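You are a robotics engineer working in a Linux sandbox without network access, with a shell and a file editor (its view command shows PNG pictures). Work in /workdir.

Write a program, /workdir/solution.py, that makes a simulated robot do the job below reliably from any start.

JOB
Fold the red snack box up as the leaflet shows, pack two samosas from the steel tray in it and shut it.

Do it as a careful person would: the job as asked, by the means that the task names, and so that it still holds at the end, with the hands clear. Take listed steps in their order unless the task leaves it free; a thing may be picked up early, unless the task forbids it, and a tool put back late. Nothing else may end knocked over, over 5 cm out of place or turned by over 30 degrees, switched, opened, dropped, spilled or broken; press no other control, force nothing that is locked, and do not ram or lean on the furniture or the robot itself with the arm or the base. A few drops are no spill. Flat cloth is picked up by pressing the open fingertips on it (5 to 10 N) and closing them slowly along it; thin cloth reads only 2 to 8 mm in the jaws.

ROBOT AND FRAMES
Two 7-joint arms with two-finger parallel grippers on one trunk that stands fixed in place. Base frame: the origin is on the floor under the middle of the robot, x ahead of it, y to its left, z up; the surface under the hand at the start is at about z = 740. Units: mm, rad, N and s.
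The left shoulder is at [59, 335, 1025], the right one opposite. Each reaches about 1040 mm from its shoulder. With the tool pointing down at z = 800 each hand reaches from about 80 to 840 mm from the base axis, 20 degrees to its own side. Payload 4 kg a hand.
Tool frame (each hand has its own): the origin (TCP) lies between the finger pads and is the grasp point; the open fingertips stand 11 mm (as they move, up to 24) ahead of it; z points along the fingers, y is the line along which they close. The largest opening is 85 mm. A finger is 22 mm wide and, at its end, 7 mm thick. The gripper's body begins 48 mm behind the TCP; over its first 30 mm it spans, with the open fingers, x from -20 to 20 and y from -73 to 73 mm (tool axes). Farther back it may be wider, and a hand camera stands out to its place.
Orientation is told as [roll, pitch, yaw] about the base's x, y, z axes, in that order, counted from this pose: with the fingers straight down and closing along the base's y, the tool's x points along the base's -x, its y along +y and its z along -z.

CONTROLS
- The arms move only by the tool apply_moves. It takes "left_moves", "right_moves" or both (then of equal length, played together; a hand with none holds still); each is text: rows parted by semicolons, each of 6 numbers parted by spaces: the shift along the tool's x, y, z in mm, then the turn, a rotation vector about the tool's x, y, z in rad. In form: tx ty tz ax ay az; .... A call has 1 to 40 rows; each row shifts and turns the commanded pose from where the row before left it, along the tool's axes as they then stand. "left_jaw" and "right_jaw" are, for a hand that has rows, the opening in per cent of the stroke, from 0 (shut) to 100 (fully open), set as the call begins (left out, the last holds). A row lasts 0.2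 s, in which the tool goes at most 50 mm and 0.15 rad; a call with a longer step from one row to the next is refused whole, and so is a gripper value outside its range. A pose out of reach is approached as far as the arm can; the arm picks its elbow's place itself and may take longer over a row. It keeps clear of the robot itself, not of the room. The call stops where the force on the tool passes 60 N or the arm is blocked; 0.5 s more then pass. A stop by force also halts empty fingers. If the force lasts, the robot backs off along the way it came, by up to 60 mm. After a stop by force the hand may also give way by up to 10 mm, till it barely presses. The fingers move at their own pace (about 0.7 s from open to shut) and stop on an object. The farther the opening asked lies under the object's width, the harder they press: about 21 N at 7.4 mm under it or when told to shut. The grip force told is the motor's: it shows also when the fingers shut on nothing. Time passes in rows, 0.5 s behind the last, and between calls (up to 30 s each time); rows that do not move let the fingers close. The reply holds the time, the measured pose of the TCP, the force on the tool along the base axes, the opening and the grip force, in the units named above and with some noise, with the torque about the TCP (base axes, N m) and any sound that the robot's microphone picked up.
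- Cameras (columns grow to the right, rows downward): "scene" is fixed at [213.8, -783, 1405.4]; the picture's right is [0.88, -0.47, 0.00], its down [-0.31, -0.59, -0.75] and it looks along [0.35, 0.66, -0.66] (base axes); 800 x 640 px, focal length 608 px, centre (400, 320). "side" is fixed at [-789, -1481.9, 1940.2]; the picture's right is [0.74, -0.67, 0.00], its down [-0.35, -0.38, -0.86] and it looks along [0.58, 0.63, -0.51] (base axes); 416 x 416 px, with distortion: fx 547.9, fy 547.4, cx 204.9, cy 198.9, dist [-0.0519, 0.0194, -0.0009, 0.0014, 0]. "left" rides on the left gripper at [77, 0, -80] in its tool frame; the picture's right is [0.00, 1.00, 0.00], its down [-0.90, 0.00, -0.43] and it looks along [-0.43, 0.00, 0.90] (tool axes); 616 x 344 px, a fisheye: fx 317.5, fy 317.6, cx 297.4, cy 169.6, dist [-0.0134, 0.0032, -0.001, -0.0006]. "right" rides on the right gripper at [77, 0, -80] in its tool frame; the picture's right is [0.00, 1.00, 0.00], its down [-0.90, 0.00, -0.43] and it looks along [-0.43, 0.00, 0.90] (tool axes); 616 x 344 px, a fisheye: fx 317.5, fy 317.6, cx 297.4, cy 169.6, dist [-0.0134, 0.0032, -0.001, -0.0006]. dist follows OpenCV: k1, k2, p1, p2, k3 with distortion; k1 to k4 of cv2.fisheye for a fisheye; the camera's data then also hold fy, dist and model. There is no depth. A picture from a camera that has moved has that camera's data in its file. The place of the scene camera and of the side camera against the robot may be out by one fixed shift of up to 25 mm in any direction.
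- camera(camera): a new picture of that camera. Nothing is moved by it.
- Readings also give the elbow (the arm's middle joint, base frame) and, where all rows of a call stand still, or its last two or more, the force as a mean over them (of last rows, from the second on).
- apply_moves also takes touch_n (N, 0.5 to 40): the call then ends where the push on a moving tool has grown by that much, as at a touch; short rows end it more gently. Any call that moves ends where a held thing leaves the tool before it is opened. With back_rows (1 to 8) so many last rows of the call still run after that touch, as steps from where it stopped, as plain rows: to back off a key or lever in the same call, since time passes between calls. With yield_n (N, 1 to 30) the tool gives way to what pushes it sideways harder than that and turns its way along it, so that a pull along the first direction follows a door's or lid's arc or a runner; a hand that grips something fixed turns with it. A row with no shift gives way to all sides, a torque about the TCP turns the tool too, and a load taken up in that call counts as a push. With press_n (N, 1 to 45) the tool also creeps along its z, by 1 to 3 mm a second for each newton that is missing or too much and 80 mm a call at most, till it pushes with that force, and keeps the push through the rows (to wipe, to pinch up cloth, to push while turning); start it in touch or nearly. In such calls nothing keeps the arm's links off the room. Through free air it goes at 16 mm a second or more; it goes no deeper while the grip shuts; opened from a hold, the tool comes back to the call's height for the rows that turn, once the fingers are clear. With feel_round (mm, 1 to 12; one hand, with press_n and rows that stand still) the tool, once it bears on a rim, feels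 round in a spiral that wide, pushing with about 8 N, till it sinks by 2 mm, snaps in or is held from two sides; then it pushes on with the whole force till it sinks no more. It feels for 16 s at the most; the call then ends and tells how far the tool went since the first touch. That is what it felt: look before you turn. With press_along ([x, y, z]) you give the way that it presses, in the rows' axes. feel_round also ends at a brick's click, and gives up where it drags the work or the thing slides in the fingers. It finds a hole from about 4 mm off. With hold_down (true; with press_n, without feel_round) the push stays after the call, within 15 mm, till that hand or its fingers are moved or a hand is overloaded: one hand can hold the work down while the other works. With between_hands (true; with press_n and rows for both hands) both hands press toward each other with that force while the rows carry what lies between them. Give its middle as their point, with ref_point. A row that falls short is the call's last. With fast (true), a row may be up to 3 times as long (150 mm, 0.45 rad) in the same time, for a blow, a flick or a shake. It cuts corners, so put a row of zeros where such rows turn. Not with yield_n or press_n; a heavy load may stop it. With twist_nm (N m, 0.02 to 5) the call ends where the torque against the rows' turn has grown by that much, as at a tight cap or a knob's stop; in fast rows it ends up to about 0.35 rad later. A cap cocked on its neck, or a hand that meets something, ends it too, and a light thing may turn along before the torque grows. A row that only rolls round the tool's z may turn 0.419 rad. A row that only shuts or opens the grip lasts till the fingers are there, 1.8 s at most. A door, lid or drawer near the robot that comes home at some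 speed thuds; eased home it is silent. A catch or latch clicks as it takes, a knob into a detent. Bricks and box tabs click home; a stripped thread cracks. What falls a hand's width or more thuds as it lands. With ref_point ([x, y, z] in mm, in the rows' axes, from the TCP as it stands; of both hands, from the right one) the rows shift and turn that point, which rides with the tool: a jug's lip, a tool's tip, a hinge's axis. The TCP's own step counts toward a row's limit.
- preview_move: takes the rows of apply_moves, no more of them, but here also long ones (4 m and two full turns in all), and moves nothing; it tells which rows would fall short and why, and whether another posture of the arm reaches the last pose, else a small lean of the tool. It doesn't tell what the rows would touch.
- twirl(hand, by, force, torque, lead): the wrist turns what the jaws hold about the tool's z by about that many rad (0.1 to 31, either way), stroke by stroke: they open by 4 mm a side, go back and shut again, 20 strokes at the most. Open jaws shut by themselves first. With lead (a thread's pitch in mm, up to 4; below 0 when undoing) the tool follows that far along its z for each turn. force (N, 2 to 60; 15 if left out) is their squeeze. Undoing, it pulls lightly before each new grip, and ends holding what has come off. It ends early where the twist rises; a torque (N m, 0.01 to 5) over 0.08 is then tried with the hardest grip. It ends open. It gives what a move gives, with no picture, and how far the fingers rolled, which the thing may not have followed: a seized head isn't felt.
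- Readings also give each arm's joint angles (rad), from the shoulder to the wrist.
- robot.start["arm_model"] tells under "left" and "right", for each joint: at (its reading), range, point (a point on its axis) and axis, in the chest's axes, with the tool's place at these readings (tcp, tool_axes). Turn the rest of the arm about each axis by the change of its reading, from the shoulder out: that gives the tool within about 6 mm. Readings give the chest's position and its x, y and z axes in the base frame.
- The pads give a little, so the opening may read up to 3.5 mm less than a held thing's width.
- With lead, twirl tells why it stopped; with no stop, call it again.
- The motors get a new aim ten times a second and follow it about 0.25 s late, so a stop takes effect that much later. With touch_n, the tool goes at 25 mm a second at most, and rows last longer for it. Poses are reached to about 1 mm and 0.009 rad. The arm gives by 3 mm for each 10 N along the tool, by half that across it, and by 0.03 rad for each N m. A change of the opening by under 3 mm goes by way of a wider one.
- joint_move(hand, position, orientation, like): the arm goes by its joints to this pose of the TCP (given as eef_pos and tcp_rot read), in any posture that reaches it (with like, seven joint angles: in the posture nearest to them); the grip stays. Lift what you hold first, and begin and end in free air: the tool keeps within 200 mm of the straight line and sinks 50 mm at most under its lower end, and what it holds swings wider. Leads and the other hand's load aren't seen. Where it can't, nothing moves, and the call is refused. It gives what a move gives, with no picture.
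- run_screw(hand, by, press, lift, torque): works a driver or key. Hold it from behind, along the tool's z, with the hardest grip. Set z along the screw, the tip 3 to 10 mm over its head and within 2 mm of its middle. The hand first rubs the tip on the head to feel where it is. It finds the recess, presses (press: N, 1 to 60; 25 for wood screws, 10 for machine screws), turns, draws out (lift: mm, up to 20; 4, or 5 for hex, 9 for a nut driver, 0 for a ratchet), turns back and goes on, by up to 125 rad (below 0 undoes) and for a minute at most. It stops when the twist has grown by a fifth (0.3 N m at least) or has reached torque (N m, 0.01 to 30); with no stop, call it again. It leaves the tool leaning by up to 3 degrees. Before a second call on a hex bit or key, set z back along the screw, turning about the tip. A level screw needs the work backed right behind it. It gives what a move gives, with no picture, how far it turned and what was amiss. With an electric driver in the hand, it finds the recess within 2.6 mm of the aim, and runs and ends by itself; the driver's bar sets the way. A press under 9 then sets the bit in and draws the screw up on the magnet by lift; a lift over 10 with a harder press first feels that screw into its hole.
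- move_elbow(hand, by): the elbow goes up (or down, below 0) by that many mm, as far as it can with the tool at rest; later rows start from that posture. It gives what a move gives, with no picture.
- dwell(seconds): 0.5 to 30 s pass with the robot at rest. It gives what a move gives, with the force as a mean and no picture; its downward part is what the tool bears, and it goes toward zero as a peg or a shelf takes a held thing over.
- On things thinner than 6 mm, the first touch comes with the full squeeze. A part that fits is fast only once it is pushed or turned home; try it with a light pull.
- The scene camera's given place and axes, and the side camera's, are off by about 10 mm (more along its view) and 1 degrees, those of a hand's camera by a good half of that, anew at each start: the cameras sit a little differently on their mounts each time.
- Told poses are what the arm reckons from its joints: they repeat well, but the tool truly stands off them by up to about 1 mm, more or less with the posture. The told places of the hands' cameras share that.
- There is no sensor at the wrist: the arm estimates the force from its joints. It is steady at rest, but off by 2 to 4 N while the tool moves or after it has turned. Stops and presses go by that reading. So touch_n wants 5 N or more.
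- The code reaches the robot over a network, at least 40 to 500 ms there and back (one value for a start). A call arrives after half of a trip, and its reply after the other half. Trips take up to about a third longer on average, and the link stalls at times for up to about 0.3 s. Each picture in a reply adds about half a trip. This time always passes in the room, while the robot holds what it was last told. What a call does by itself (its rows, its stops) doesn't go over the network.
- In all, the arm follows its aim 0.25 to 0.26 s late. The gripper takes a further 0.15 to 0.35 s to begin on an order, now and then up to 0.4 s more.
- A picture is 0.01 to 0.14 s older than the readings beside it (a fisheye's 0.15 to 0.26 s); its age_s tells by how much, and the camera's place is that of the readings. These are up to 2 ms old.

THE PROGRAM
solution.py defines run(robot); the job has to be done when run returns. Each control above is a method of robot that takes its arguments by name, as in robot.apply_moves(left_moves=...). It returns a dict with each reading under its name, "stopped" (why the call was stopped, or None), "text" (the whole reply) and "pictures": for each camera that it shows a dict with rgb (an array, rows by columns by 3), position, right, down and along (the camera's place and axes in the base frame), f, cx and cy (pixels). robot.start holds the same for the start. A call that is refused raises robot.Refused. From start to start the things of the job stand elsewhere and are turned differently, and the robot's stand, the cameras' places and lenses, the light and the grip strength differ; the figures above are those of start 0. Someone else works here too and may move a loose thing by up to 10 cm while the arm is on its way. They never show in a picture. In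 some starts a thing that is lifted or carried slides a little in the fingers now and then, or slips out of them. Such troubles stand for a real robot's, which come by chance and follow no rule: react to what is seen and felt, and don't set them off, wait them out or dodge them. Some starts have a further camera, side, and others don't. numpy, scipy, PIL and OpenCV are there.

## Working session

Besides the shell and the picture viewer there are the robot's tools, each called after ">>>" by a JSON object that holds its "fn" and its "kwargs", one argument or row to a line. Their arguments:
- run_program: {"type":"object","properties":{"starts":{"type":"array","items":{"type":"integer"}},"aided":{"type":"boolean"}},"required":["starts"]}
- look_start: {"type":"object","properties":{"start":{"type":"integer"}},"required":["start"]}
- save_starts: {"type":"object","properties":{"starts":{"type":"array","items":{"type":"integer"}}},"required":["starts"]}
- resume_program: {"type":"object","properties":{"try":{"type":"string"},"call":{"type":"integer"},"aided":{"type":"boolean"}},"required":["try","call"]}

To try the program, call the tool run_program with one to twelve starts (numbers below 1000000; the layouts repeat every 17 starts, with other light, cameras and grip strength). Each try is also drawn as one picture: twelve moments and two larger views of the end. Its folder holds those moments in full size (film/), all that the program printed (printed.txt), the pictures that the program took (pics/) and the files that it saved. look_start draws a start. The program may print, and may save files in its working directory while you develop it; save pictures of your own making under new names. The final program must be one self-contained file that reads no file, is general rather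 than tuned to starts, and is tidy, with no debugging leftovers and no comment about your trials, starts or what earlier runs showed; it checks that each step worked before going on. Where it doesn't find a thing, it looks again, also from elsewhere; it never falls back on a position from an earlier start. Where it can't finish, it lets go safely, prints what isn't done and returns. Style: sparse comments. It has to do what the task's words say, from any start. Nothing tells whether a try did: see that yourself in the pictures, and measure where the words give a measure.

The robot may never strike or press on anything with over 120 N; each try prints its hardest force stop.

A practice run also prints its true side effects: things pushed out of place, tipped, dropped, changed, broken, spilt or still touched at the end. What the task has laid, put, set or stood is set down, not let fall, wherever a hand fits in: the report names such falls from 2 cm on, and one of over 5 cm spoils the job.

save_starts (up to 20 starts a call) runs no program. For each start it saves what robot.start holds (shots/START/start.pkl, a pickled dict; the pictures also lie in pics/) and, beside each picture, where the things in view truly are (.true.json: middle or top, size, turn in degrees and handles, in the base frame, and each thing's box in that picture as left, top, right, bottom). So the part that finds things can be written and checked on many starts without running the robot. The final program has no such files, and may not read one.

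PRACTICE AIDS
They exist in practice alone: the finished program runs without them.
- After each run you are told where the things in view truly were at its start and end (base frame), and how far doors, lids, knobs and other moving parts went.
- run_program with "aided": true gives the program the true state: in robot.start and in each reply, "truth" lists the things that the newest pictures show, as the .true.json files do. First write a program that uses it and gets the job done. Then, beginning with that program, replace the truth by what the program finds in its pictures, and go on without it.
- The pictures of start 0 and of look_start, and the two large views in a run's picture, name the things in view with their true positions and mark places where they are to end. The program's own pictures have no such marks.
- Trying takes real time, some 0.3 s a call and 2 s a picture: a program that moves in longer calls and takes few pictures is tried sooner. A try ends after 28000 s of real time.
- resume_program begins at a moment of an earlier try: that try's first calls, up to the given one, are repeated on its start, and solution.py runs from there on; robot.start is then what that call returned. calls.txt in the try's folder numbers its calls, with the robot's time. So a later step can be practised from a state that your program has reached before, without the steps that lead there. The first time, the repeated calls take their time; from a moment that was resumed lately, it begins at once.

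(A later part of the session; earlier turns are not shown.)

```bash
cd /workdir && cat src/c_vision.py
```

```text
# ---------------------------------------------------------------- seeing

SHOULDER = {LEFT: np.array([60.0, 330, 1025]), RIGHT: np.array([60.0, -330, 1025])}
UPPER_ARM, FOREARM, WRIST = 421.0, 314.4, 309.5


def tool_pose(reading, hand):
    R = Rotation.from_euler('xyz', reading[hand + '_tcp_rot']).as_matrix() @ DOWN
    return np.array(reading[hand + '_eef_pos'], float), R


def tip_length(opening):
    return float(np.interp(opening, (15, 30, 45, 60, 75, 85), (24.2, 23.4, 21.7, 18.9, 14.7, 11)))


def hand_spheres(pose, opening, whole=True):
    """The hand as rows of x, y, z, radius; without whole, only the fingers."""
    half, tip = opening / 2, tip_length(opening)
    balls = [(0, s * y, z, r) for s in (1, -1) for y, z, r in (
        (half + 3, tip - 8, 12), (half + 3, tip - 22, 12), (half + 5, tip - 36, 14),
        (0.7 * half + 18, tip - 54, 20), (0.3 * half + 40, -62, 22))]
    if whole:
        balls += [(0, 0, z, 44) for z in range(-85, -330, -45)]
        balls += [(80, 0, -95, 32), (-42, 0, -113, 28), (50, 22, -180, 28), (50, -22, -180, 28)]
    balls = np.array(balls, float)
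    return np.c_[pose[0] + balls[:, :3] @ pose[1].T, balls[:, 3]]


def robot_spheres(reading, camera):
    """What of the robot may stand in the way of that camera."""
    parts = []
    for hand in HANDS:
        p, R = pose = tool_pose(reading, hand)
        parts.append(hand_spheres(pose, reading[hand + '_opening'], hand != camera))
        if hand != camera:
            elbow = reading[hand + '_elbow']
            links = np.r_[np.linspace(p - WRIST * R[:, 2], elbow, 8), np.linspace(elbow, SHOULDER[hand], 9)]
            parts.append(np.c_[links, np.full(len(links), 55)])
    return np.vstack(parts)


class View:
    """One picture. A mount is the camera's true shift and turn in its own axes."""

    def __init__(self, camera, picture, reading):
        self.camera, self.picture = camera, picture
        self.told = np.array([picture[k] for k in ('right', 'down', 'along')], float).T
        self.pixel = 1 / picture['f']
        self.spheres = robot_spheres(reading, camera)
        r, g, b = cv2.split(np.log(cv2.GaussianBlur(picture['rgb'].astype(np.float32), (0, 0), 0.7) + 8))
        self.warmth, self.redness, self.yellowness = r - b, r - g, g - b
        self.maps = {GREY: np.clip((0.7 - self.warmth) / 0.6, 0, 1.5),
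                     RED: np.clip((self.redness - 0.25) / 0.7, 0, 1.2)}
        self.mount(np.zeros(6))

    def mount(self, mount):
        self.eye = np.array(self.picture['position'], float) + self.told @ mount[:3]
        self.axes = self.told @ Rotation.from_rotvec(mount[3:] * DEG).as_matrix()
        return self

    def project(self, points):
        c = self.picture
        x, y, z = np.moveaxis((points - self.eye) @ self.axes, -1, 0)
        if c.get('model') == 'fisheye':
            r = np.hypot(x, y) + 1e-9
            t = np.arctan2(r, z)
            scale = t * np.polyval(np.r_[c['dist'][3::-1], 1], t * t) / r
            a, b = x * scale, y * scale
            ahead = t < 1.05
        else:
            a, b = x / np.maximum(z, 1), y / np.maximum(z, 1)
            ahead = (z > 1) & (a * a + b * b < 1.5)
            if 'dist' in c:
                k1, k2, p1, p2, k3 = c['dist']
                r2 = a * a + b * b
                scale = np.polyval((k3, k2, k1, 1), r2)
                a, b = (a * scale + 2 * p1 * a * b + p2 * (r2 + 2 * a * a),
                        b * scale + 2 * p2 * a * b + p1 * (r2 + 2 * b * b))
        col, row = c['cx'] + c['f'] * a, c['cy'] + c.get('fy', c['f']) * b
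        return np.where(ahead, col, -9).astype(np.float32), row.astype(np.float32)

    def sample(self, image, points):
        """Values of image at a two-dimensional array of points; nan outside the picture."""
        return cv2.remap(image, *self.project(points), cv2.INTER_LINEAR, borderValue=np.nan)

    def hidden(self, points):
        rays, centres = points - self.eye, self.spheres[:, :3] - self.eye
        along = normed(rays) @ centres.T
        inside = dot(centres, centres) - along ** 2 < (self.spheres[:, 3] + 3) ** 2
        return (inside & (along > 0) & (along < np.linalg.norm(rays, axis=-1)[..., None] + 10)).any(-1)

    def match(self, box):
        """How well the picture's colours bear out the box, counted over a fan of rays."""
        a, b = np.meshgrid(np.arange(-54, 54, 0.8) * DEG, np.arange(-31, 31, 0.8) * DEG)
        off_axis = np.hypot(a, b)
        shrink = np.sinc(off_axis / np.pi)
        points = self.eye + 400 * np.stack([a * shrink, b * shrink, np.cos(off_axis)], -1) @ self.axes.T
        grey, red = (self.sample(self.maps[tone], points) for tone in (GREY, RED))
        shown = np.isfinite(grey) & ~self.hidden(points)
        colour = box.cast(self.eye, points[shown])[0]
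        return (np.where(red[shown] > 0.5, 1, -1)[colour == RED].sum()
                + np.where(grey[shown] > 0.5, 0.5, -1)[colour == GREY].sum())

    def edges(self, box, span):
        """Expected border points and how many pixels off each is found; nan where it is not."""
        points, across, owner, colour = box.outline(self.eye, self.pixel)
        steps = np.arange(-span - 3, span + 4)
        lines = points[:, None] + steps[:, None] * across[:, None]
        profile = np.zeros(lines.shape[:2], np.float32)
        for tone in (GREY, RED):
            if (colour == tone).any():
                profile[colour == tone] = self.sample(self.maps[tone], lines[colour == tone])
        keep = np.isfinite(profile[:, span:span + 7]).all(1) & ~self.hidden(points)
        points, across, owner, p = points[keep], across[keep], owner[keep], profile[keep]
        inside = (p[:, :-6] + p[:, 1:-5] + p[:, 2:-4]) / 3
        outside = (p[:, 4:-2] + p[:, 5:-1] + p[:, 6:]) / 3
        drop = np.nan_to_num(np.where(inside > 0.5, inside - outside, 0))
        best = np.argmax(np.minimum(drop, 0.6) + 0.3 * drop - 0.2 * (steps[3:-3] / span) ** 2, 1)
        rows = np.arange(len(p))[:, None]
        window = best[:, None] + np.arange(7)
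        fall = np.maximum(-np.diff(np.nan_to_num(p[rows, window]), axis=1), 0) ** 2
        offset = steps[best + 3] + fall @ np.arange(-2.5, 3) / (fall.sum(1) + 1e-9)
        found = drop[rows[:, 0], best] > 0.3
        found &= ~self.hidden(points + offset[:, None] * across)
        return points, across, owner, np.where(found, offset, np.nan)


class Fit:
    """Moves the box model, and with calibrate the camera mounts, onto the borders seen."""

    def __init__(self, views, box, spread, mounts, calibrate=False, spans=(20, 12, 8, 5, 4, 4)):
        cameras = sorted({v.camera for v in views}) if calibrate else []
        self.mounts = dict(mounts)
        start = np.r_[box.values, np.ravel([mounts[c] for c in cameras])]
        loose = [(6, 6, 15, 0.7, 0.7, 0.7) if c in HANDS else (20, 20, 30, 1.5, 1.5, 1.5) for c in cameras]
        prior = 1 / np.r_[spread, np.ravel(loose)] ** 2
        x, n = start.copy(), len(STATE)
        for span in spans:
            J, error, weight, owners = self.measure(views, Box(x[:n]), span, cameras)
            found = np.isfinite(error)
            J, e, step = J[found], error[found], np.zeros(len(x))
            for scale in np.geomspace(span / 2, max(span / 8, 0.8), 4):
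                w = weight[found] / (1 + ((e - J @ step) / scale) ** 2) ** 2
                H = J.T @ (J * w[:, None]) + np.diag(prior)
                step = np.linalg.solve(H, J.T @ (w * e) + prior * (start - x))
            x += step
            for k, c in enumerate(cameras):
                self.mounts[c] = x[n + 6 * k:n + 6 * k + 6]
        self.box = Box(x[:n])
        self.sigma = dict(zip(STATE, np.sqrt(np.diag(np.linalg.inv(H)))))
        agree = np.zeros(len(error), bool)
        agree[found] = np.abs(e - J @ step) < 2
        self.expected = np.bincount(owners, minlength=len(NAMES))
        self.agreeing = np.bincount(owners, agree, minlength=len(NAMES))

    def measure(self, views, box, span, cameras):
        creases = [(R @ PANELS[k].axis, t + R @ PANELS[k].point) for k, (R, t) in box.frames.items()]
        axes, pivots = np.array(creases).transpose(1, 0, 2)
        axes[0], pivots[0] = (0, 0, 1), box.origin
        parts = []
        for view in views:
            points, across, owner, offset = view.mount(self.mounts[view.camera]).edges(box, span)
            grad = across / dot(across, across)[:, None]
            turns = dot(np.cross(points[:, None] - pivots, grad[:, None]), axes) * DEG * CARRIES.T[owner]
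            own = -np.c_[grad @ view.axes, np.cross(points - view.eye, grad) @ view.axes * DEG]
            J = np.hstack([grad[:, :2], turns] + [own * (c == view.camera) for c in cameras])
            parts.append((J, offset, np.full(len(J), 0.25), owner))
        return [np.concatenate(part) for part in zip(*parts)]

    def support(self, *names):
        """Share of the expected border that was seen, and how many points that is."""
        pick = [NAMES.index(name) for name in names] or slice(None)
        agreeing = self.agreeing[pick].sum()
        return agreeing / max(self.expected[pick].sum(), 1), agreeing

    def score(self):
        return self.agreeing.sum() - 0.5 * self.expected.sum()


def table_grid(centre, half, cell):
    x, y = np.meshgrid(*[np.arange(c - r, c + r + 1, cell) for c, r in zip(centre, half)])
    return np.stack([x, y, np.full(x.shape, TABLE + CARD)], -1)


def search_box(views, box, half, turns, cell=6):
    """The best few places of the box, as it is folded, within half of where it is thought to be."""
    reach = np.array((420, 420))
    area = table_grid(box.origin[:2], reach + half, cell)
    patch = table_grid(box.origin[:2], reach, cell)
    kernel = np.ones((7, 7), np.uint8)
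    images = []
    for view in views:
        shown = ~view.hidden(area)
        grey, red = (np.minimum(view.sample(view.maps[tone], area), 1) for tone in (GREY, RED))
        wood = 1 - np.maximum(grey, red)
        images.append([np.nan_to_num(m - 0.5) * shown.astype(np.float32) for m in (wood, grey, red)])
    places = []
    for turn in turns:
        turned, total = box.changed({'turn': turn}), 0
        for view, maps in zip(views, images):
            colour, owner = (a.reshape(patch.shape[:2]) for a in turned.cast(view.eye, patch.reshape(-1, 3)))
            body = (owner >= 0).astype(np.uint8)
            masks = (2.0 * (cv2.dilate(body, kernel) - body), colour == GREY, colour == RED)
            total += sum(cv2.matchTemplate(m, k.astype(np.float32), cv2.TM_CCORR) for m, k in zip(maps, masks))
        row, col = np.unravel_index(total.argmax(), total.shape)
        x, y = box.origin[:2] - half + cell * np.array((col, row))
        places.append((total.max(), turned.changed({'x': x, 'y': y})))
    return [place for _, place in sorted(places, key=lambda p: -p[0])[:3]]


def bare_wood(view):
    return ((view.warmth > 0.33) & (view.redness < 0.45) & (view.yellowness > 0.18)
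            & (view.yellowness < 0.6)).astype(np.float32)


SAMOSA = 19.5


def find_samosas(view, centre, half, cell):
    """Yellow triangles as (middle, direction of one tip), the clearest first."""
    wood = bare_wood(view) > 0
    wood = np.median(view.yellowness[wood]) if wood.mean() > 0.05 else 0.33
    area = table_grid(centre, (half, half), cell)
    image = np.minimum(*[view.sample(view.yellowness, area + (0, 0, h)) for h in (2, 19)]) - wood
    image = np.where(np.isnan(image) | view.hidden(area), 0, np.clip(image, -0.15, 0.25)).astype(np.float32)
    spots = table_grid((0, 0), np.full(2, cell * np.ceil(48 / cell)), cell)[..., :2]
    scores = []
    for angle in range(0, 120, 5):
        sides = spots @ np.array([-unit(angle + k) for k in (0, 120, 240)]).T - SAMOSA
        out = sides.max(-1)
        near = np.linalg.norm(spots, axis=-1) < 34
        masks = [near & (out < -1), near & (out < 0) & (out > -4)]
        masks += [near & (sides[..., k] == out) & (out > 0) & (out < 5) for k in range(3)]
        body, rim, *around = [cv2.filter2D(image, -1, np.float32(m / m.sum())) for m in masks]
        clear = (body > 0.05) & (rim - np.max(around, 0) > 0.04)
        scores.append(np.where(clear, rim - np.mean(around, 0), 0))
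    scores, found = np.array(scores), []
    while scores.max() > 0.07:
        k, row, col = np.unravel_index(scores.argmax(), scores.shape)
        found.append((area[row, col, :2], 5 * k))
        scores[:, np.linalg.norm(area - area[row, col], axis=-1) < 40] = 0
    return found
```

```bash
cd /workdir && cat src/d_rig.py
```

```text
# ---------------------------------------------------------------- moving

CLOSED = (0, 0, 24.2)
OPEN = 85.0
NEAREST, FARTHEST = 268, 700
YAW_GAP = {LEFT: -30, RIGHT: 20}


class Blocked(Exception):
    """A move ended early."""


class Slipped(Exception):
    """A move ended because something left the fingers."""


def attitude(yaw, slant=0, lean=0):
    """Hand turned by yaw, its wrist tipped by slant towards +u and by lean towards +v."""
    return rx(-lean) @ ry(slant) @ rz(yaw)


def pad(side, opening):
    """The end of one finger's pad, in the tool frame."""
    return 0, side * opening / 2, tip_length(opening)


def room(hand, pose):
    """How far the wrist stays inside the arm's reach."""
    distance = np.linalg.norm(pose[0] - WRIST * pose[1][:, 2] - SHOULDER[hand])
    return min(FARTHEST - distance, distance - NEAREST)


def gap(a, b):
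    return (np.linalg.norm(a[:, None, :3] - b[:, :3], axis=-1) - a[:, 3:] - b[:, 3]).min()


def posture(hand, pose, swivel=15):
    """Joint angles for a pose, with the elbow up and the wrist unflipped."""
    s = -1 if hand == LEFT else 1
    w = pose[0] - WRIST * pose[1][:, 2] - SHOULDER[hand]
    n, w = min(np.linalg.norm(w), UPPER_ARM + FOREARM - 1), normed(w)
    lift = np.arccos((UPPER_ARM ** 2 + n * n - FOREARM ** 2) / (2 * UPPER_ARM * n))
    bend = np.arccos((n * n - UPPER_ARM ** 2 - FOREARM ** 2) / (2 * UPPER_ARM * FOREARM)) / DEG
    y = rot(w, swivel * s) @ normed(np.cross((0, 0, 1), w))
    z = np.cos(lift) * w + np.sin(lift) * np.cross(w, y)
    upper = np.c_[np.cross(y, z), y, z]
    shoulder, wrist = (Rotation.from_matrix(m).as_euler('ZYZ', degrees=True)
                       for m in (upper, (upper @ ry(bend)).T @ pose[1] @ rz(180)))
    if abs(wrist[0]) > 90:
        wrist = wrist * (1, -1, 1) + (180, 0, 180)
    return (np.r_[shoulder, bend, wrist] * (s, 1, -s, 1, -s, 1, -s) + 180) % 360 - 180


def tilt_and_yaw(hand, R):
    """The yaw is counted so that turning never crosses the gap of the last joint."""
    axis = np.cross((0, 0, 1), -R[:, 2])
    tilt = normed(axis) * np.arctan2(np.linalg.norm(axis), -R[2, 2])
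    rest = Rotation.from_rotvec(-tilt).as_matrix() @ R @ DOWN
    return np.r_[tilt / DEG, (np.arctan2(rest[1, 0], rest[0, 0]) / DEG - YAW_GAP[hand]) % 360 + YAW_GAP[hand]]


def between(hand, a, b, step, turn):
    """Poses from a to b in rows of at most step mm and turn degrees."""
    q0, q1 = tilt_and_yaw(hand, a[1]), tilt_and_yaw(hand, b[1])
    if abs(q1[3] - q0[3]) > 320:
        q1[3] -= 360 * np.sign(q1[3] - q0[3])
    angle = np.linalg.norm(q1[:3] - q0[:3]) + abs(q1[3] - q0[3])
    n = max(1, int(np.ceil(max(np.linalg.norm(b[0] - a[0]) / step, angle / turn))))
    return [(p, Rotation.from_rotvec(q[:3] * DEG).as_matrix() @ rz(q[3]) @ DOWN)
            for p, q in zip(np.linspace(a[0], b[0], n + 1), np.linspace(q0, q1, n + 1))][1:]


def as_rows(poses):
    return '; '.join('%.3f %.3f %.3f %.5f %.5f %.5f' % (
        *(b[0] - a[0]) @ a[1], *Rotation.from_matrix(a[1].T @ b[1]).as_rotvec()) for a, b in zip(poses, poses[1:]))


class Rig:
    """The two hands, their cameras and what is known of the box."""

    def __init__(self, robot):
        self.robot, self.reading = robot, robot.start
        self.aim = {hand: self.measured(hand) for hand in HANDS}
        self.mounts = {camera: np.zeros(6) for camera in HANDS + ('scene',)}
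        self.box = self.fit = self.holder = self.held = None
        self.clicks = self.packed = 0
        self.locked = {}

    def measured(self, hand):
        return tool_pose(self.reading, hand)

    def opening(self, hand):
        return self.reading[hand + '_opening']

    def force(self, hand):
        return np.array(self.reading[hand + '_contact_force']) @ self.box.axes

    def tip(self, hand, tip=CLOSED):
        p, R = self.measured(hand)
        return self.box.local(p + R @ tip)

    def at(self, point, turn, tip=CLOSED):
        """The pose that puts the tool's point tip at a point of the box frame."""
        R = self.box.axes @ turn @ DOWN
        return self.box.world(point) - R @ tip, R

    def shifted(self, hand, shift):
        return self.aim[hand][0] + self.box.axes @ shift, self.aim[hand][1]

    def easiest(self, hand, options, poses):
        """The first option whose poses are well within reach, else the one nearest to that."""
        rooms = [min(0, *(room(hand, pose) for pose in poses(option))) for option in options]
        return options[int(np.argmax(rooms))]

    def note(self, reply):
        self.reading = reply
        self.clicks += reply['text'].count('click')

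    def sync(self, hand):
        self.aim[hand] = self.measured(hand)

    def wait(self, seconds):
        self.note(self.robot.dwell(seconds=seconds))

    def play(self, paths, **options):
        """Runs the rows of one or both hands; True if a touch ended them."""
        for k in range(0, len(next(iter(paths.values()))), 40):
            chunk = {hand: path[k:k + 40] for hand, path in paths.items()}
            rows = {hand + '_moves': as_rows([self.aim[hand]] + path) for hand, path in chunk.items()}
            self.note(self.robot.apply_moves(**rows, **options))
            text, stopped = self.reading['text'], self.reading['stopped']
            short = 'out of reach' in text
            for hand, path in chunk.items():
                self.aim[hand] = self.measured(hand) if stopped or short or 'press_n' in options else path[-1]
            if 'left the tool' in text:
                raise Slipped()
            if short or stopped and not {'touch_n', 'press_n'} & set(options):
                raise Blocked(stopped or 'out of reach')
            if stopped:
                return True
        return False

    def move(self, hand, *poses, step=40, turn=8, jaw=None, **options):
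        if jaw is not None:
            options[hand + '_jaw'] = float(np.clip(100 * jaw / OPEN, 0, 100))
        path = [self.aim[hand]]
        for pose in poses:
            path += between(hand, path[-1], pose, step, turn)
        try:
            return self.play({hand: path[1:]}, **options)
        except Slipped:
            nearest = np.argmin([np.linalg.norm(p - self.aim[hand][0]) for p, _ in path])
            return self.move(hand, *path[min(nearest + 1, len(path) - 1):], step=step, turn=turn, **options)

    def shift(self, hand, shift, **options):
        return self.move(hand, self.shifted(hand, shift), **options)

    def jaw(self, hand, opening, rows=4, **options):
        self.move(hand, *[self.aim[hand]] * rows, jaw=opening, **options)

    def travel(self, hand, *poses, **options):
        """A move through free air; afterwards the aim is where the hand really is."""
        self.move(hand, *poses, poses[-1], poses[-1], **options)
        self.sync(hand)

    def straighten(self, hand, pose=None):
        """Takes the arm by its joints into its plain posture, if it has strayed from that."""
        target = pose or self.aim[hand]
        plain = posture(hand, target)
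        if pose or np.abs(np.array(self.reading[hand + '_joint angles']) / DEG - plain).max() > 50:
            angles = Rotation.from_matrix(target[1] @ DOWN).as_euler('xyz')
            self.note(self.robot.joint_move(hand=hand, position=target[0].tolist(), orientation=angles.tolist(),
                                            like=(plain * DEG).tolist()))
            self.sync(hand)

    def viewpoint(self, hand, point, height, yaw=180, lean=0):
        def pose(option):
            return self.at((*point, 0), attitude(yaw, option[0], lean + option[1]), (0, 0, height))
        return pose(self.easiest(hand, [(0, 0), (-10, 0), (-10, 8), (-20, 10), (-25, 20)], lambda o: [pose(o)]))

    def home(self, hand):
        """Back to the hand's own end of the box, from where it sees the box."""
        if hand == self.holder:
            self.let_go()
        tall = hand == RIGHT and self.box['back'] > 15
        pose = self.viewpoint(hand, (50, 130 if hand == LEFT else -170), 340 if tall else 200)
        rise = self.box.local(pose[0])[2] - self.box.local(self.aim[hand][0])[2]
        self.travel(hand, self.shifted(hand, (0, 0, np.clip(rise, 0, 200 if tall else 90))), pose)
        self.straighten(hand)

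    def hold(self, hand, point, lean, force, preload=(0, 0)):
        """Presses the base on the table with shut fingers, pushing sideways by preload newtons."""
        if self.holder == hand and self.held == (point, lean, force, preload):
            return
        if self.holder:
            self.let_go() if self.holder == hand else self.home(self.holder)
        slant = self.easiest(hand, (0, -10, 10, -20, -30), lambda s: [self.at((*point, 0), attitude(180, s, lean))])
        turn = attitude(180, slant, lean)
        self.travel(hand, self.at((*point, 100), turn), self.at((*point, 65), turn), jaw=0)
        if (self.move(hand, self.at((*point, 16), turn), step=5, touch_n=12)
                or not self.shift(hand, (0, 0, -22), step=3, touch_n=5) or self.tip(hand)[2] > 14):
            raise Blocked('no base under the hand')
        self.holder, self.held = hand, (point, lean, force, preload)
        inward = normed((SHOULDER[hand] - self.aim[hand][0]) * (1, 1, 0)) @ self.box.axes
        self.strain = inward * force / 6 + np.r_[preload, 0] / 1.3
        down = self.aim[hand][1].T @ (0, 0, -1)
        self.move(hand, *[self.aim[hand]] * 4, *[self.shifted(hand, self.strain)] * 5,
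                  press_n=force, hold_down=True, press_along=down.tolist())

    def let_go(self):
        hand, self.holder = self.holder, None
        self.travel(hand, *[self.shifted(hand, (0, 0, up) - self.strain) for up in (0, 10, 20, 30, 90)])

    def view(self, camera):
        picture = self.robot.camera(camera=camera)['pictures'][camera]
        return View(camera, picture, self.reading).mount(self.mounts[camera])

    def look(self, expected=None, others=()):
        """Measures the box anew and returns how far it has moved.

        Expected angles are for creases just bent; others are what else may have come of that.
        """
        expected = expected or {}
        self.wait(0.5)
        views = [self.view(hand) for hand in HANDS]
        guess = self.box.changed({**expected, **self.locked})
        spread = [10, 10, 4] + [0.05 if k in self.locked else 15 if k in expected else 4 if abs(guess[k]) > 3 else 1
                                for k in STATE[3:]]

        def match(box):
            return sum(view.match(box) for view in views)

        fit = Fit(views, guess, spread, self.mounts)
        if others:
            place = dict(zip(STATE[:3], fit.box.values))
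            rivals = [self.box] + [guess.changed(other) for other in others]
            rival = Fit(views, max(rivals + [box.changed(place) for box in rivals], key=match), spread, self.mounts)
            if match(rival.box) > match(fit.box) + 25:
                fit = rival
        if fit.support()[0] < 0.6:
            places = search_box(views, fit.box, np.array((132, 132)), guess['turn'] + np.arange(-30, 31, 5))
            fit = max([fit] + [Fit(views, box, spread, self.mounts) for box in places], key=Fit.score)
        self.fit = fit
        if fit.support()[0] < 0.45:
            raise Blocked('the box is not to be seen')
        moved = np.linalg.norm(fit.box.origin - self.box.origin)
        self.box = fit.box
        return moved
```

```bash
cd /workdir && cat src/e_steps.py
```

```text
# ---------------------------------------------------------------- folding

def scan(name, angles):
    return [{name: angle} for angle in angles]


def fold_side(rig, s, extra):
    """Rubs the side's edge up with one pad of the open hand, then bends the side well past upright."""
    name, turn, tip = ('side', s), attitude(90, 3 * s), pad(-s, OPEN)

    def at(u, v, h):
        return rig.at((u * s, v, h), turn, tip)

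    def edge(angle):
        return WALL * (unit(angle) - (1, 0))

    def face(angle):
        u, h = (SIDE_U, 1.5) + 39 * unit(angle) + 0.5 * unit(angle + 90)
        return at(u, -30, h)

    rig.hold(LEFT, (-30 * s, 45), 30, 42, (8 * s, 0))
    rig.travel(RIGHT, at(150, -70, 130), at(150, 5, 90), jaw=OPEN)
    if rig.look() > 12:
        raise Blocked('the box has moved')
    if rig.box[name] < 12:
        rig.move(RIGHT, at(150, 5, 8))
        rig.move(RIGHT, at(150, 5, -1.5), at(132.5 - extra, 5, -1.5), step=5)
        rig.move(RIGHT, *[at(132.5 - extra + u, 5, h) for u, h in map(edge, range(4, 41, 4))])
        rig.move(RIGHT, at(150, 5, 25), step=10)
    else:
        rig.move(RIGHT, at(152, 5, 25))
    rig.move(RIGHT, at(152, -30, 3), step=10)
    over = 147 + extra
    rig.move(RIGHT, *[at(140.5 + u, -30, max(3, h - 11)) for u, h in map(edge, range(15, 76, 6))],
             *map(face, np.linspace(82, over, 9)))
    rig.wait(6)
    rig.move(RIGHT, *map(face, np.linspace(over - 12, 72, 6)))
    rig.shift(RIGHT, (0, -20, 70))
    rig.home(RIGHT)
    rig.look({name: 82}, scan(name, (0, 20, 40, 60, 105)))


def fold_ear(rig, s, e, extra):
    """Sweeps an ear inwards with the shut fingers."""
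    name = 'ear', s, e
    hand, yaw, over = (LEFT, 250, 135 + extra) if e > 0 else (RIGHT, 100 - 10 * s, 155 + extra / 2)
    if e > 0:
        rig.hold(RIGHT, (0, -50), -30, 35)
    else:
        rig.hold(LEFT, (0, 55), 30, 30)

    def at(slant, angle, h=10, clear=0):
        turn = attitude(yaw, slant, 10 * e)
        along, out = np.r_[unit(90 + angle) * (s, e), 0], np.r_[unit(angle) * (s, e), 0]
        finger = np.abs(out @ turn[:, :2]) @ (11, 7)
        return rig.at(((SIDE_U + 1.5) * s, EAR_V * e, h) + 40 * along + (1.5 + finger + clear) * out, turn)

    slant = rig.easiest(hand, (0, -10, 10, -20), lambda k: [at(k, a, h, 24 * (a == 0))
                                                            for a in (0, 60, over) for h in (10, 110)])
    rig.travel(hand, at(slant, 0, 110, 24), jaw=0)
    if rig.look() > 12:
        raise Blocked('the box has moved')
    rig.move(hand, at(slant, 0, 10, 24), at(slant, 0, 10, 8), *[at(slant, a) for a in np.linspace(5, over, 16)], step=20)
    rig.wait(5)
    rig.move(hand, *[at(slant, a) for a in np.linspace(over - 15, 60, 5)], at(slant, 60, 100), step=20)
    rig.home(hand)
    rig.look({name: 80 if e > 0 else 90}, scan(name, (0, 20, 40, 60, 110)))


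def inner_point(front, top, inner, r):
    """v and h of the inner wall's red face, r from its crease."""
    return ((END_V, 1.5) + WALL * unit(front) + TOP * unit(front + top)
            + r * unit(front + top + inner) + 1.5 * unit(front + top + inner - 90))


def fold_front(rig, extra):
    """Rubs the front edge up, raises the front wall and rolls its two strips over the ears."""
    def at(point, lean, slant=0):
        return rig.at((0, *point), attitude(180, slant, lean), (0, 7, 24.2))

    rig.hold(RIGHT, (0, -50), -30, 35)
    rig.travel(LEFT, at((203, 100), -3), jaw=0)
    if rig.look() > 12:
        raise Blocked('the box has moved')
    slant = rig.easiest(LEFT, (0, -10, -20, -30), lambda k: [at((200, 12), 25, k), at((54, 50), 0, k)])
    rig.move(LEFT, at((203, 8), -3))
    if inner_point(rig.box['front'], rig.box['top'], rig.box['inner'], 48)[1] < 14:
        rig.move(LEFT, at((203, -1.5), -3), at((187 - extra, -1.5), -3), step=5)
        rig.move(LEFT, *[at((v - extra, h), -3) for v, h in ((187, 8), (184, 18), (177, 31), (167, 44))], step=5)
        rig.wait(3)
    rig.move(LEFT, at((203, 30), 0), at((200, 12), 25, slant), at((185, 12), 25, slant), step=10)
    path = [inner_point(a, 21, 9, 48) - 15 * unit(65) for a in (10, 20, 30)]
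    path += [inner_point(a, 22, 9, 34) for a in range(45, 90, 11)]
    rig.move(LEFT, *[at(point, 25, slant) for point in path], step=5)
    path = []
    for a in range(45, 121, 15):
        top = np.interp(a, (30, 60, 120), (22, 30, 34))
        point = inner_point(89, top, a - top, 34) - (0, np.interp(a, (60, 120), (0, 3)))
        path.append(at(point, np.interp(a, (30, 90), (25, 0)), slant))
    rig.move(LEFT, *path, step=2)
    rig.wait(5)
    rig.move(LEFT, *[at(point, 0, slant) for point in ((52, 60), (65, 90), (100, 115), (160, 125))], step=15)
    rig.home(LEFT)
    rig.look({'front': 50, 'top': 27, 'inner': 38},
             [dict(front=f, top=t, inner=i) for f in (0, 30, 70) for t, i in ((0, 0), (20, 5), (35, 50))])


def lock_front(rig, extra):
    """Pinches the inner wall against the front wall and presses the wall's top till the tabs click."""
    def at(point, opening, lean, slant):
        return rig.at((0, *point), attitude(180, slant, lean), pad(-1, opening))

    rig.hold(RIGHT, (0, -50), -30, 35)
    slant = rig.easiest(LEFT, (0, -10, -20, -30), lambda k: [at((150, 28), OPEN, 45, k), at((90, 17), 9, 0, k)])
    rig.travel(LEFT, at((180, 90), OPEN, 45, slant), jaw=OPEN)
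    rig.move(LEFT, at((150, 28), OPEN, 45, slant))
    rig.move(LEFT, *[at(point, OPEN, 45, slant) for point in ((125, 27), (110, 30), (94, 31))], step=6)
    for a in (70, 85, 100, 112, 124, 136, 148, 160, 170):
        top = np.interp(a, (70, 120, 170), (22, 25, 45))
        outer = np.array((93.5, np.interp(a, (70, 110, 170), (31, 28, 18))))
        v, h = inner_point(89, top, a - top, 36) - outer
        opening = np.hypot(v, h)
        rig.move(LEFT, *[at(outer, opening, np.arctan2(h, -v) / DEG, slant)] * 2, jaw=opening, step=4)
    rig.move(LEFT, *[rig.at((0, EAR_V, 17), attitude(180, slant))] * 4, jaw=0)
    rig.let_go()
    turn = rig.easiest(RIGHT, [attitude(90, *tilt) for tilt in ((-20, -20), (-20, -10), (-20, 0), (-20, 15))],
                       lambda k: [rig.at((-75, 85, 54), k)])
    rig.move(RIGHT, rig.at((-75, 50, 100), turn), rig.at((-75, 85, 70), turn))
    rig.shift(RIGHT, (0, -3, -32 - extra), step=2)
    for opening in (13.5, 0, 13, 0, 13):
        rig.jaw(LEFT, opening, 5)
        if opening and rig.clicks >= 2:
            break
    rig.shift(RIGHT, (-10, -20, 70))
    rig.home(RIGHT)
    rig.jaw(LEFT, 40, 3)
    rig.home(LEFT)
    locked = {name: 89.5 for name in (('side', 1), ('side', -1), ('ear', 1, 1), ('ear', -1, 1), 'front')}
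    locked.update(top=85, inner=95)
    rig.look(locked, [dict(front=f, top=t, inner=i) for f in (50, 70) for t, i in ((27, 38), (35, 70))])
    if rig.box['top'] + rig.box['inner'] > 155 and (rig.clicks >= 2 or extra):
        rig.locked = locked
        rig.box = rig.box.changed(locked)


def fold_back(rig, extra):
    """Tips the box to get a finger under the lid, swings the lid up and bends the back wall at its top."""
    def at(point, slant):
        return rig.at((0, *point), attitude(90, slant, -35), (-11, 0, 24.2))

    def on_lid(back, rise, r):
        return (-END_V, -1.5) + WALL * unit(180 - back) + r * unit(180 - rise)

    def on_wall(back, r=43):
        return (-END_V, 1.5) + r * unit(180 - back) + 1.5 * unit(270 - back)

    slant = rig.easiest(RIGHT, (0, 10, -10, 20, -20, -30), lambda k: [at((-375, 18), k), at((-100, 30), k)])
    if rig.box['back'] + rig.box['lid'] < 20:
        grip_slant = rig.easiest(LEFT, (0, -10, -20), lambda k: [rig.at((0, EAR_V, 22), attitude(180, k, -9))])

        def tipped(angle, h=22):
            return rig.at((0, 93, 0) + rx(-angle) @ (0, EAR_V - 93, h), attitude(180, grip_slant, angle))

        rig.travel(LEFT, tipped(0, 90), jaw=40)
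        rig.travel(RIGHT, at((-375, 90), slant), jaw=0)
        rig.move(LEFT, tipped(0))
        rig.jaw(LEFT, 3.4)
        rig.move(LEFT, *map(tipped, (3, 6, 9 + extra / 2)))
        rig.move(RIGHT, at((-375, 18), slant), at((-334, 18), slant), step=20)
        rig.move(LEFT, *map(tipped, (6, 3, 0)))
        rig.jaw(LEFT, 34, 3)
        rig.shift(LEFT, (0, 0, 70))
        rig.hold(LEFT, (0, -15), 25, 35)
        rig.move(RIGHT, *[at(on_lid(8, rise, 193), slant) for rise in (15, 30, 45, 60, 70, 80, 88)])
        rig.wait(3)
        rig.move(RIGHT, *[at(on_lid(8, rise, r), slant) for rise, r in ((60, 170), (35, 130), (15, 90))])
    else:
        rig.hold(LEFT, (0, -15), 25, 35)
        rig.travel(RIGHT, at((-380, 280), slant), at((-380, 30), slant), jaw=0)
    rig.move(RIGHT, at((-190, 15), slant))
    rig.move(RIGHT, at((-140, 15), slant),
             *[at(on_wall(*place), slant) for place in ((30, 34), (45, 37), (60, 40), (80, 41), (95, 41))], step=10)
    rig.wait(5)
    rig.move(RIGHT, *[at(on_wall(back), slant) for back in (75, 60, 45, 35)], at((-260, 50), slant))
    rig.move(RIGHT, at((-300, 200), slant), rig.at((50, -280, 320), attitude(140, 0, -15)))
    rig.box = rig.box.changed({'back': 44})
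    rig.home(RIGHT)
    rig.look({'back': 44, 'lid': 32}, [dict(back=b, lid=k) for b in (0, 20, 35, 55) for k in (0, 20, 35, 50)])


def on_lid(rig, point, turn, tip=CLOSED, back=0):
    """A pose in the lid's frame: u across, f out of its grey face, s up from its crease."""
    wall, lid = rig.box['back'] - back / 2, rig.box['lid'] - back / 2
    frame = rx(90 - wall - lid)
    crease = np.r_[0, (-END_V, 1.5) + WALL * unit(180 - wall)]
    return rig.at(crease + frame @ point, frame @ turn, tip)


def roll_wing(rig, s, extra):
    """Grips a wing from above and turns it inwards."""
    def grip(slant, angle, height=134):
        spin = rz(angle * s)
        return on_lid(rig, (WING_U * s, 0, height) + spin @ (31 * s, 0, 0), spin @ attitude(180, slant * s))

    name = 'wing', s
    rig.hold(LEFT, (0, -55), 20, 42)
    slant = rig.easiest(RIGHT, (14, 11, 8), lambda k: [grip(k, 0), grip(k, 118)])
    rig.look()
    start = max(rig.box[name], 0)
    rig.travel(RIGHT, grip(slant, start, 290), grip(slant, start, 250), jaw=50)
    rig.move(RIGHT, grip(slant, start))
    rig.jaw(RIGHT, 0)
    rig.move(RIGHT, *[grip(slant, a) for a in np.linspace(start, 118, 12)[1:]], turn=6)
    rig.wait(5)
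    rig.move(RIGHT, *[grip(slant, a) for a in np.linspace(118, 70, 5)])
    rig.jaw(RIGHT, 32, 3)
    rig.move(RIGHT, grip(slant, 70, 280))
    rig.home(RIGHT)
    rig.look({name: 68}, scan(name, (0, 20, 45, 90)))


def pinch_wing(rig, s, extra):
    """Takes wing and lid between the fingers and presses the wing flat, so that it stays bent."""
    def fork(u, opening, front, height=140):
        middle = front - opening / 2
        return on_lid(rig, (u * s, middle, height), attitude(180, 0, -0.6 * middle), (0, 0, 23.5))

    name = 'wing', s
    rig.hold(LEFT, (0, -55), 20, 42)
    rig.travel(RIGHT, fork(135, 42, 30, 280), jaw=42)
    rig.move(RIGHT, fork(135, 42, 30))
    rig.move(RIGHT, fork(78 - extra, 42, 30), step=6)
    rig.move(RIGHT, *[fork(78 - extra, *jaws) for jaws in ((42, 30), (30, 24), (20, 17), (9, 8))], jaw=9)
    rig.wait(5)
    rig.move(RIGHT, *[fork(80, 42, 30)] * 3, jaw=42)
    rig.move(RIGHT, fork(135, 42, 30), fork(135, 42, 30, 280), step=15)
    rig.home(RIGHT)
    rig.look({name: 99}, scan(name, (68, 85, 115)))


def roll_flap(rig, extra):
    """Grips the flap and bends it forward while drawing the lid back, out of the other arm's way."""
    def grip(share, angle, height=9):
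        spin = rx(-angle)
        return on_lid(rig, (20, 0, LID) + spin @ (0, 0, height), spin @ attitude(180, -10), back=34 * share)

    rig.hold(LEFT, (0, 5), 25, 25)
    rig.look()
    start, over = max(rig.box['flap'], 0), 95 + extra
    rig.travel(RIGHT, grip(0, start, 90), jaw=50)
    rig.move(RIGHT, grip(0, start))
    rig.jaw(RIGHT, 0)
    rig.move(RIGHT, *[grip(k, start + k * (over - start)) for k in np.linspace(0, 1, 10)[1:]], turn=6)
    rig.wait(4)
    rig.move(RIGHT, *[grip(*pair) for pair in ((1, 80), (1, 68), (1, 56), (0.7, 56), (0.4, 56), (0.2, 56))])
    rig.jaw(RIGHT, 42, 3)
    rig.move(RIGHT, grip(0.2, 56, 90))
    rig.home(RIGHT)
    rig.home(LEFT)
    rig.look({'flap': 53, 'back': 37, 'lid': 29}, scan('flap', (0, 25, 75)))


def lid_point(back, lid, s, clear=0, flap=0, d=0):
    """v and h of the red face, s along the lid and d along its flap."""
    slope = 180 - back - lid
    return ((-END_V, 1.5) + WALL * unit(180 - back) + s * unit(slope) + d * unit(slope - flap)
            + (1.5 + clear) * unit(slope - flap + 90))


def shut_lid(rig, extra):
    """The right hand lowers the lid; the left tucks the flap in behind the front wall and presses the lid home."""
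    def behind(point, slant):
        return rig.at((0, *point), attitude(90, slant, -35), (-11, 0, 24.2))

    def ahead(point, lean, tip):
        return rig.at((0, *point), attitude(180, left_slant, lean), tip)

    def on_flap(lid, flap, d, clear=0, inward=0):
        return ahead(lid_point(86, lid, LID, clear, flap, d) - (inward, 0), 32, pad(-1, 33))

    left_slant = rig.easiest(LEFT, (0, -10, -20), lambda k: [
        rig.at((0, v, 30), attitude(180, k, lean)) for v, lean in ((120, 45), (65, 8))])
    slant = rig.easiest(RIGHT, (0, 10, 20, -10), lambda k: [behind((-95, 40), k), behind((-220, 130), k)])
    back, lid = rig.box['back'], rig.box['lid']
    rig.move(LEFT, *[ahead(point, 45, (0, 7, 24.2)) for point in ((120, 100), (110, 30), (93.5, 30))], step=20, jaw=0)
    rig.travel(RIGHT, rig.at((0, -280, 310), attitude(90, slant, -35)), behind(lid_point(back, lid, 100, 35), slant), jaw=0)
    rig.move(RIGHT, *[behind(lid_point(*angles, 100), slant) for angles in (
        (back, lid), (55, 32), (70, 36), (85, 40), (91, 47), (91, 57))], step=8)
    rig.shift(LEFT, (0, 40, 10))
    rig.travel(LEFT, ahead((160, 170), 32, pad(-1, 33)), jaw=33)
    rig.look({'back': 85, 'lid': 64})
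    rig.move(LEFT, on_flap(64, 53, 24, 25), on_flap(64, 53, 24), on_flap(67, 54, 24), step=15)
    rig.move(RIGHT, *[behind(point, slant) for point in ((-30, 130), (-125, 90), (-115, 40), (-95, 40))], step=20)
    rig.move(LEFT, *[on_flap(*angles, 0, 2) for angles in (
        (67, 75, 24), (69, 95, 23), (74, 102, 22), (79, 100, 22), (84, 96, 22))], step=3)
    v, h = rig.tip(LEFT, pad(1, 33))[1:] - (0, 1)
    rig.move(LEFT, *[ahead((v, h), 32 - 6 * k, pad(1, 33 + 7 * k)) for k in range(1, 5)], jaw=61)
    rig.move(LEFT, ahead((v + 1, 49 - extra), 8, pad(1, 61)), step=2)
    rig.wait(6)
    rig.shift(LEFT, (0, 0, 15), step=3)
    rig.shift(RIGHT, (0, -60, 60))
    rig.box = rig.box.changed({'back': 0})
    rig.home(LEFT)
    rig.home(RIGHT)
    rig.look({'back': 88, 'lid': 92, 'flap': 87}, [dict(back=b, lid=k, flap=55) for b in (50, 70, 85) for k in (40, 60, 80)])
```

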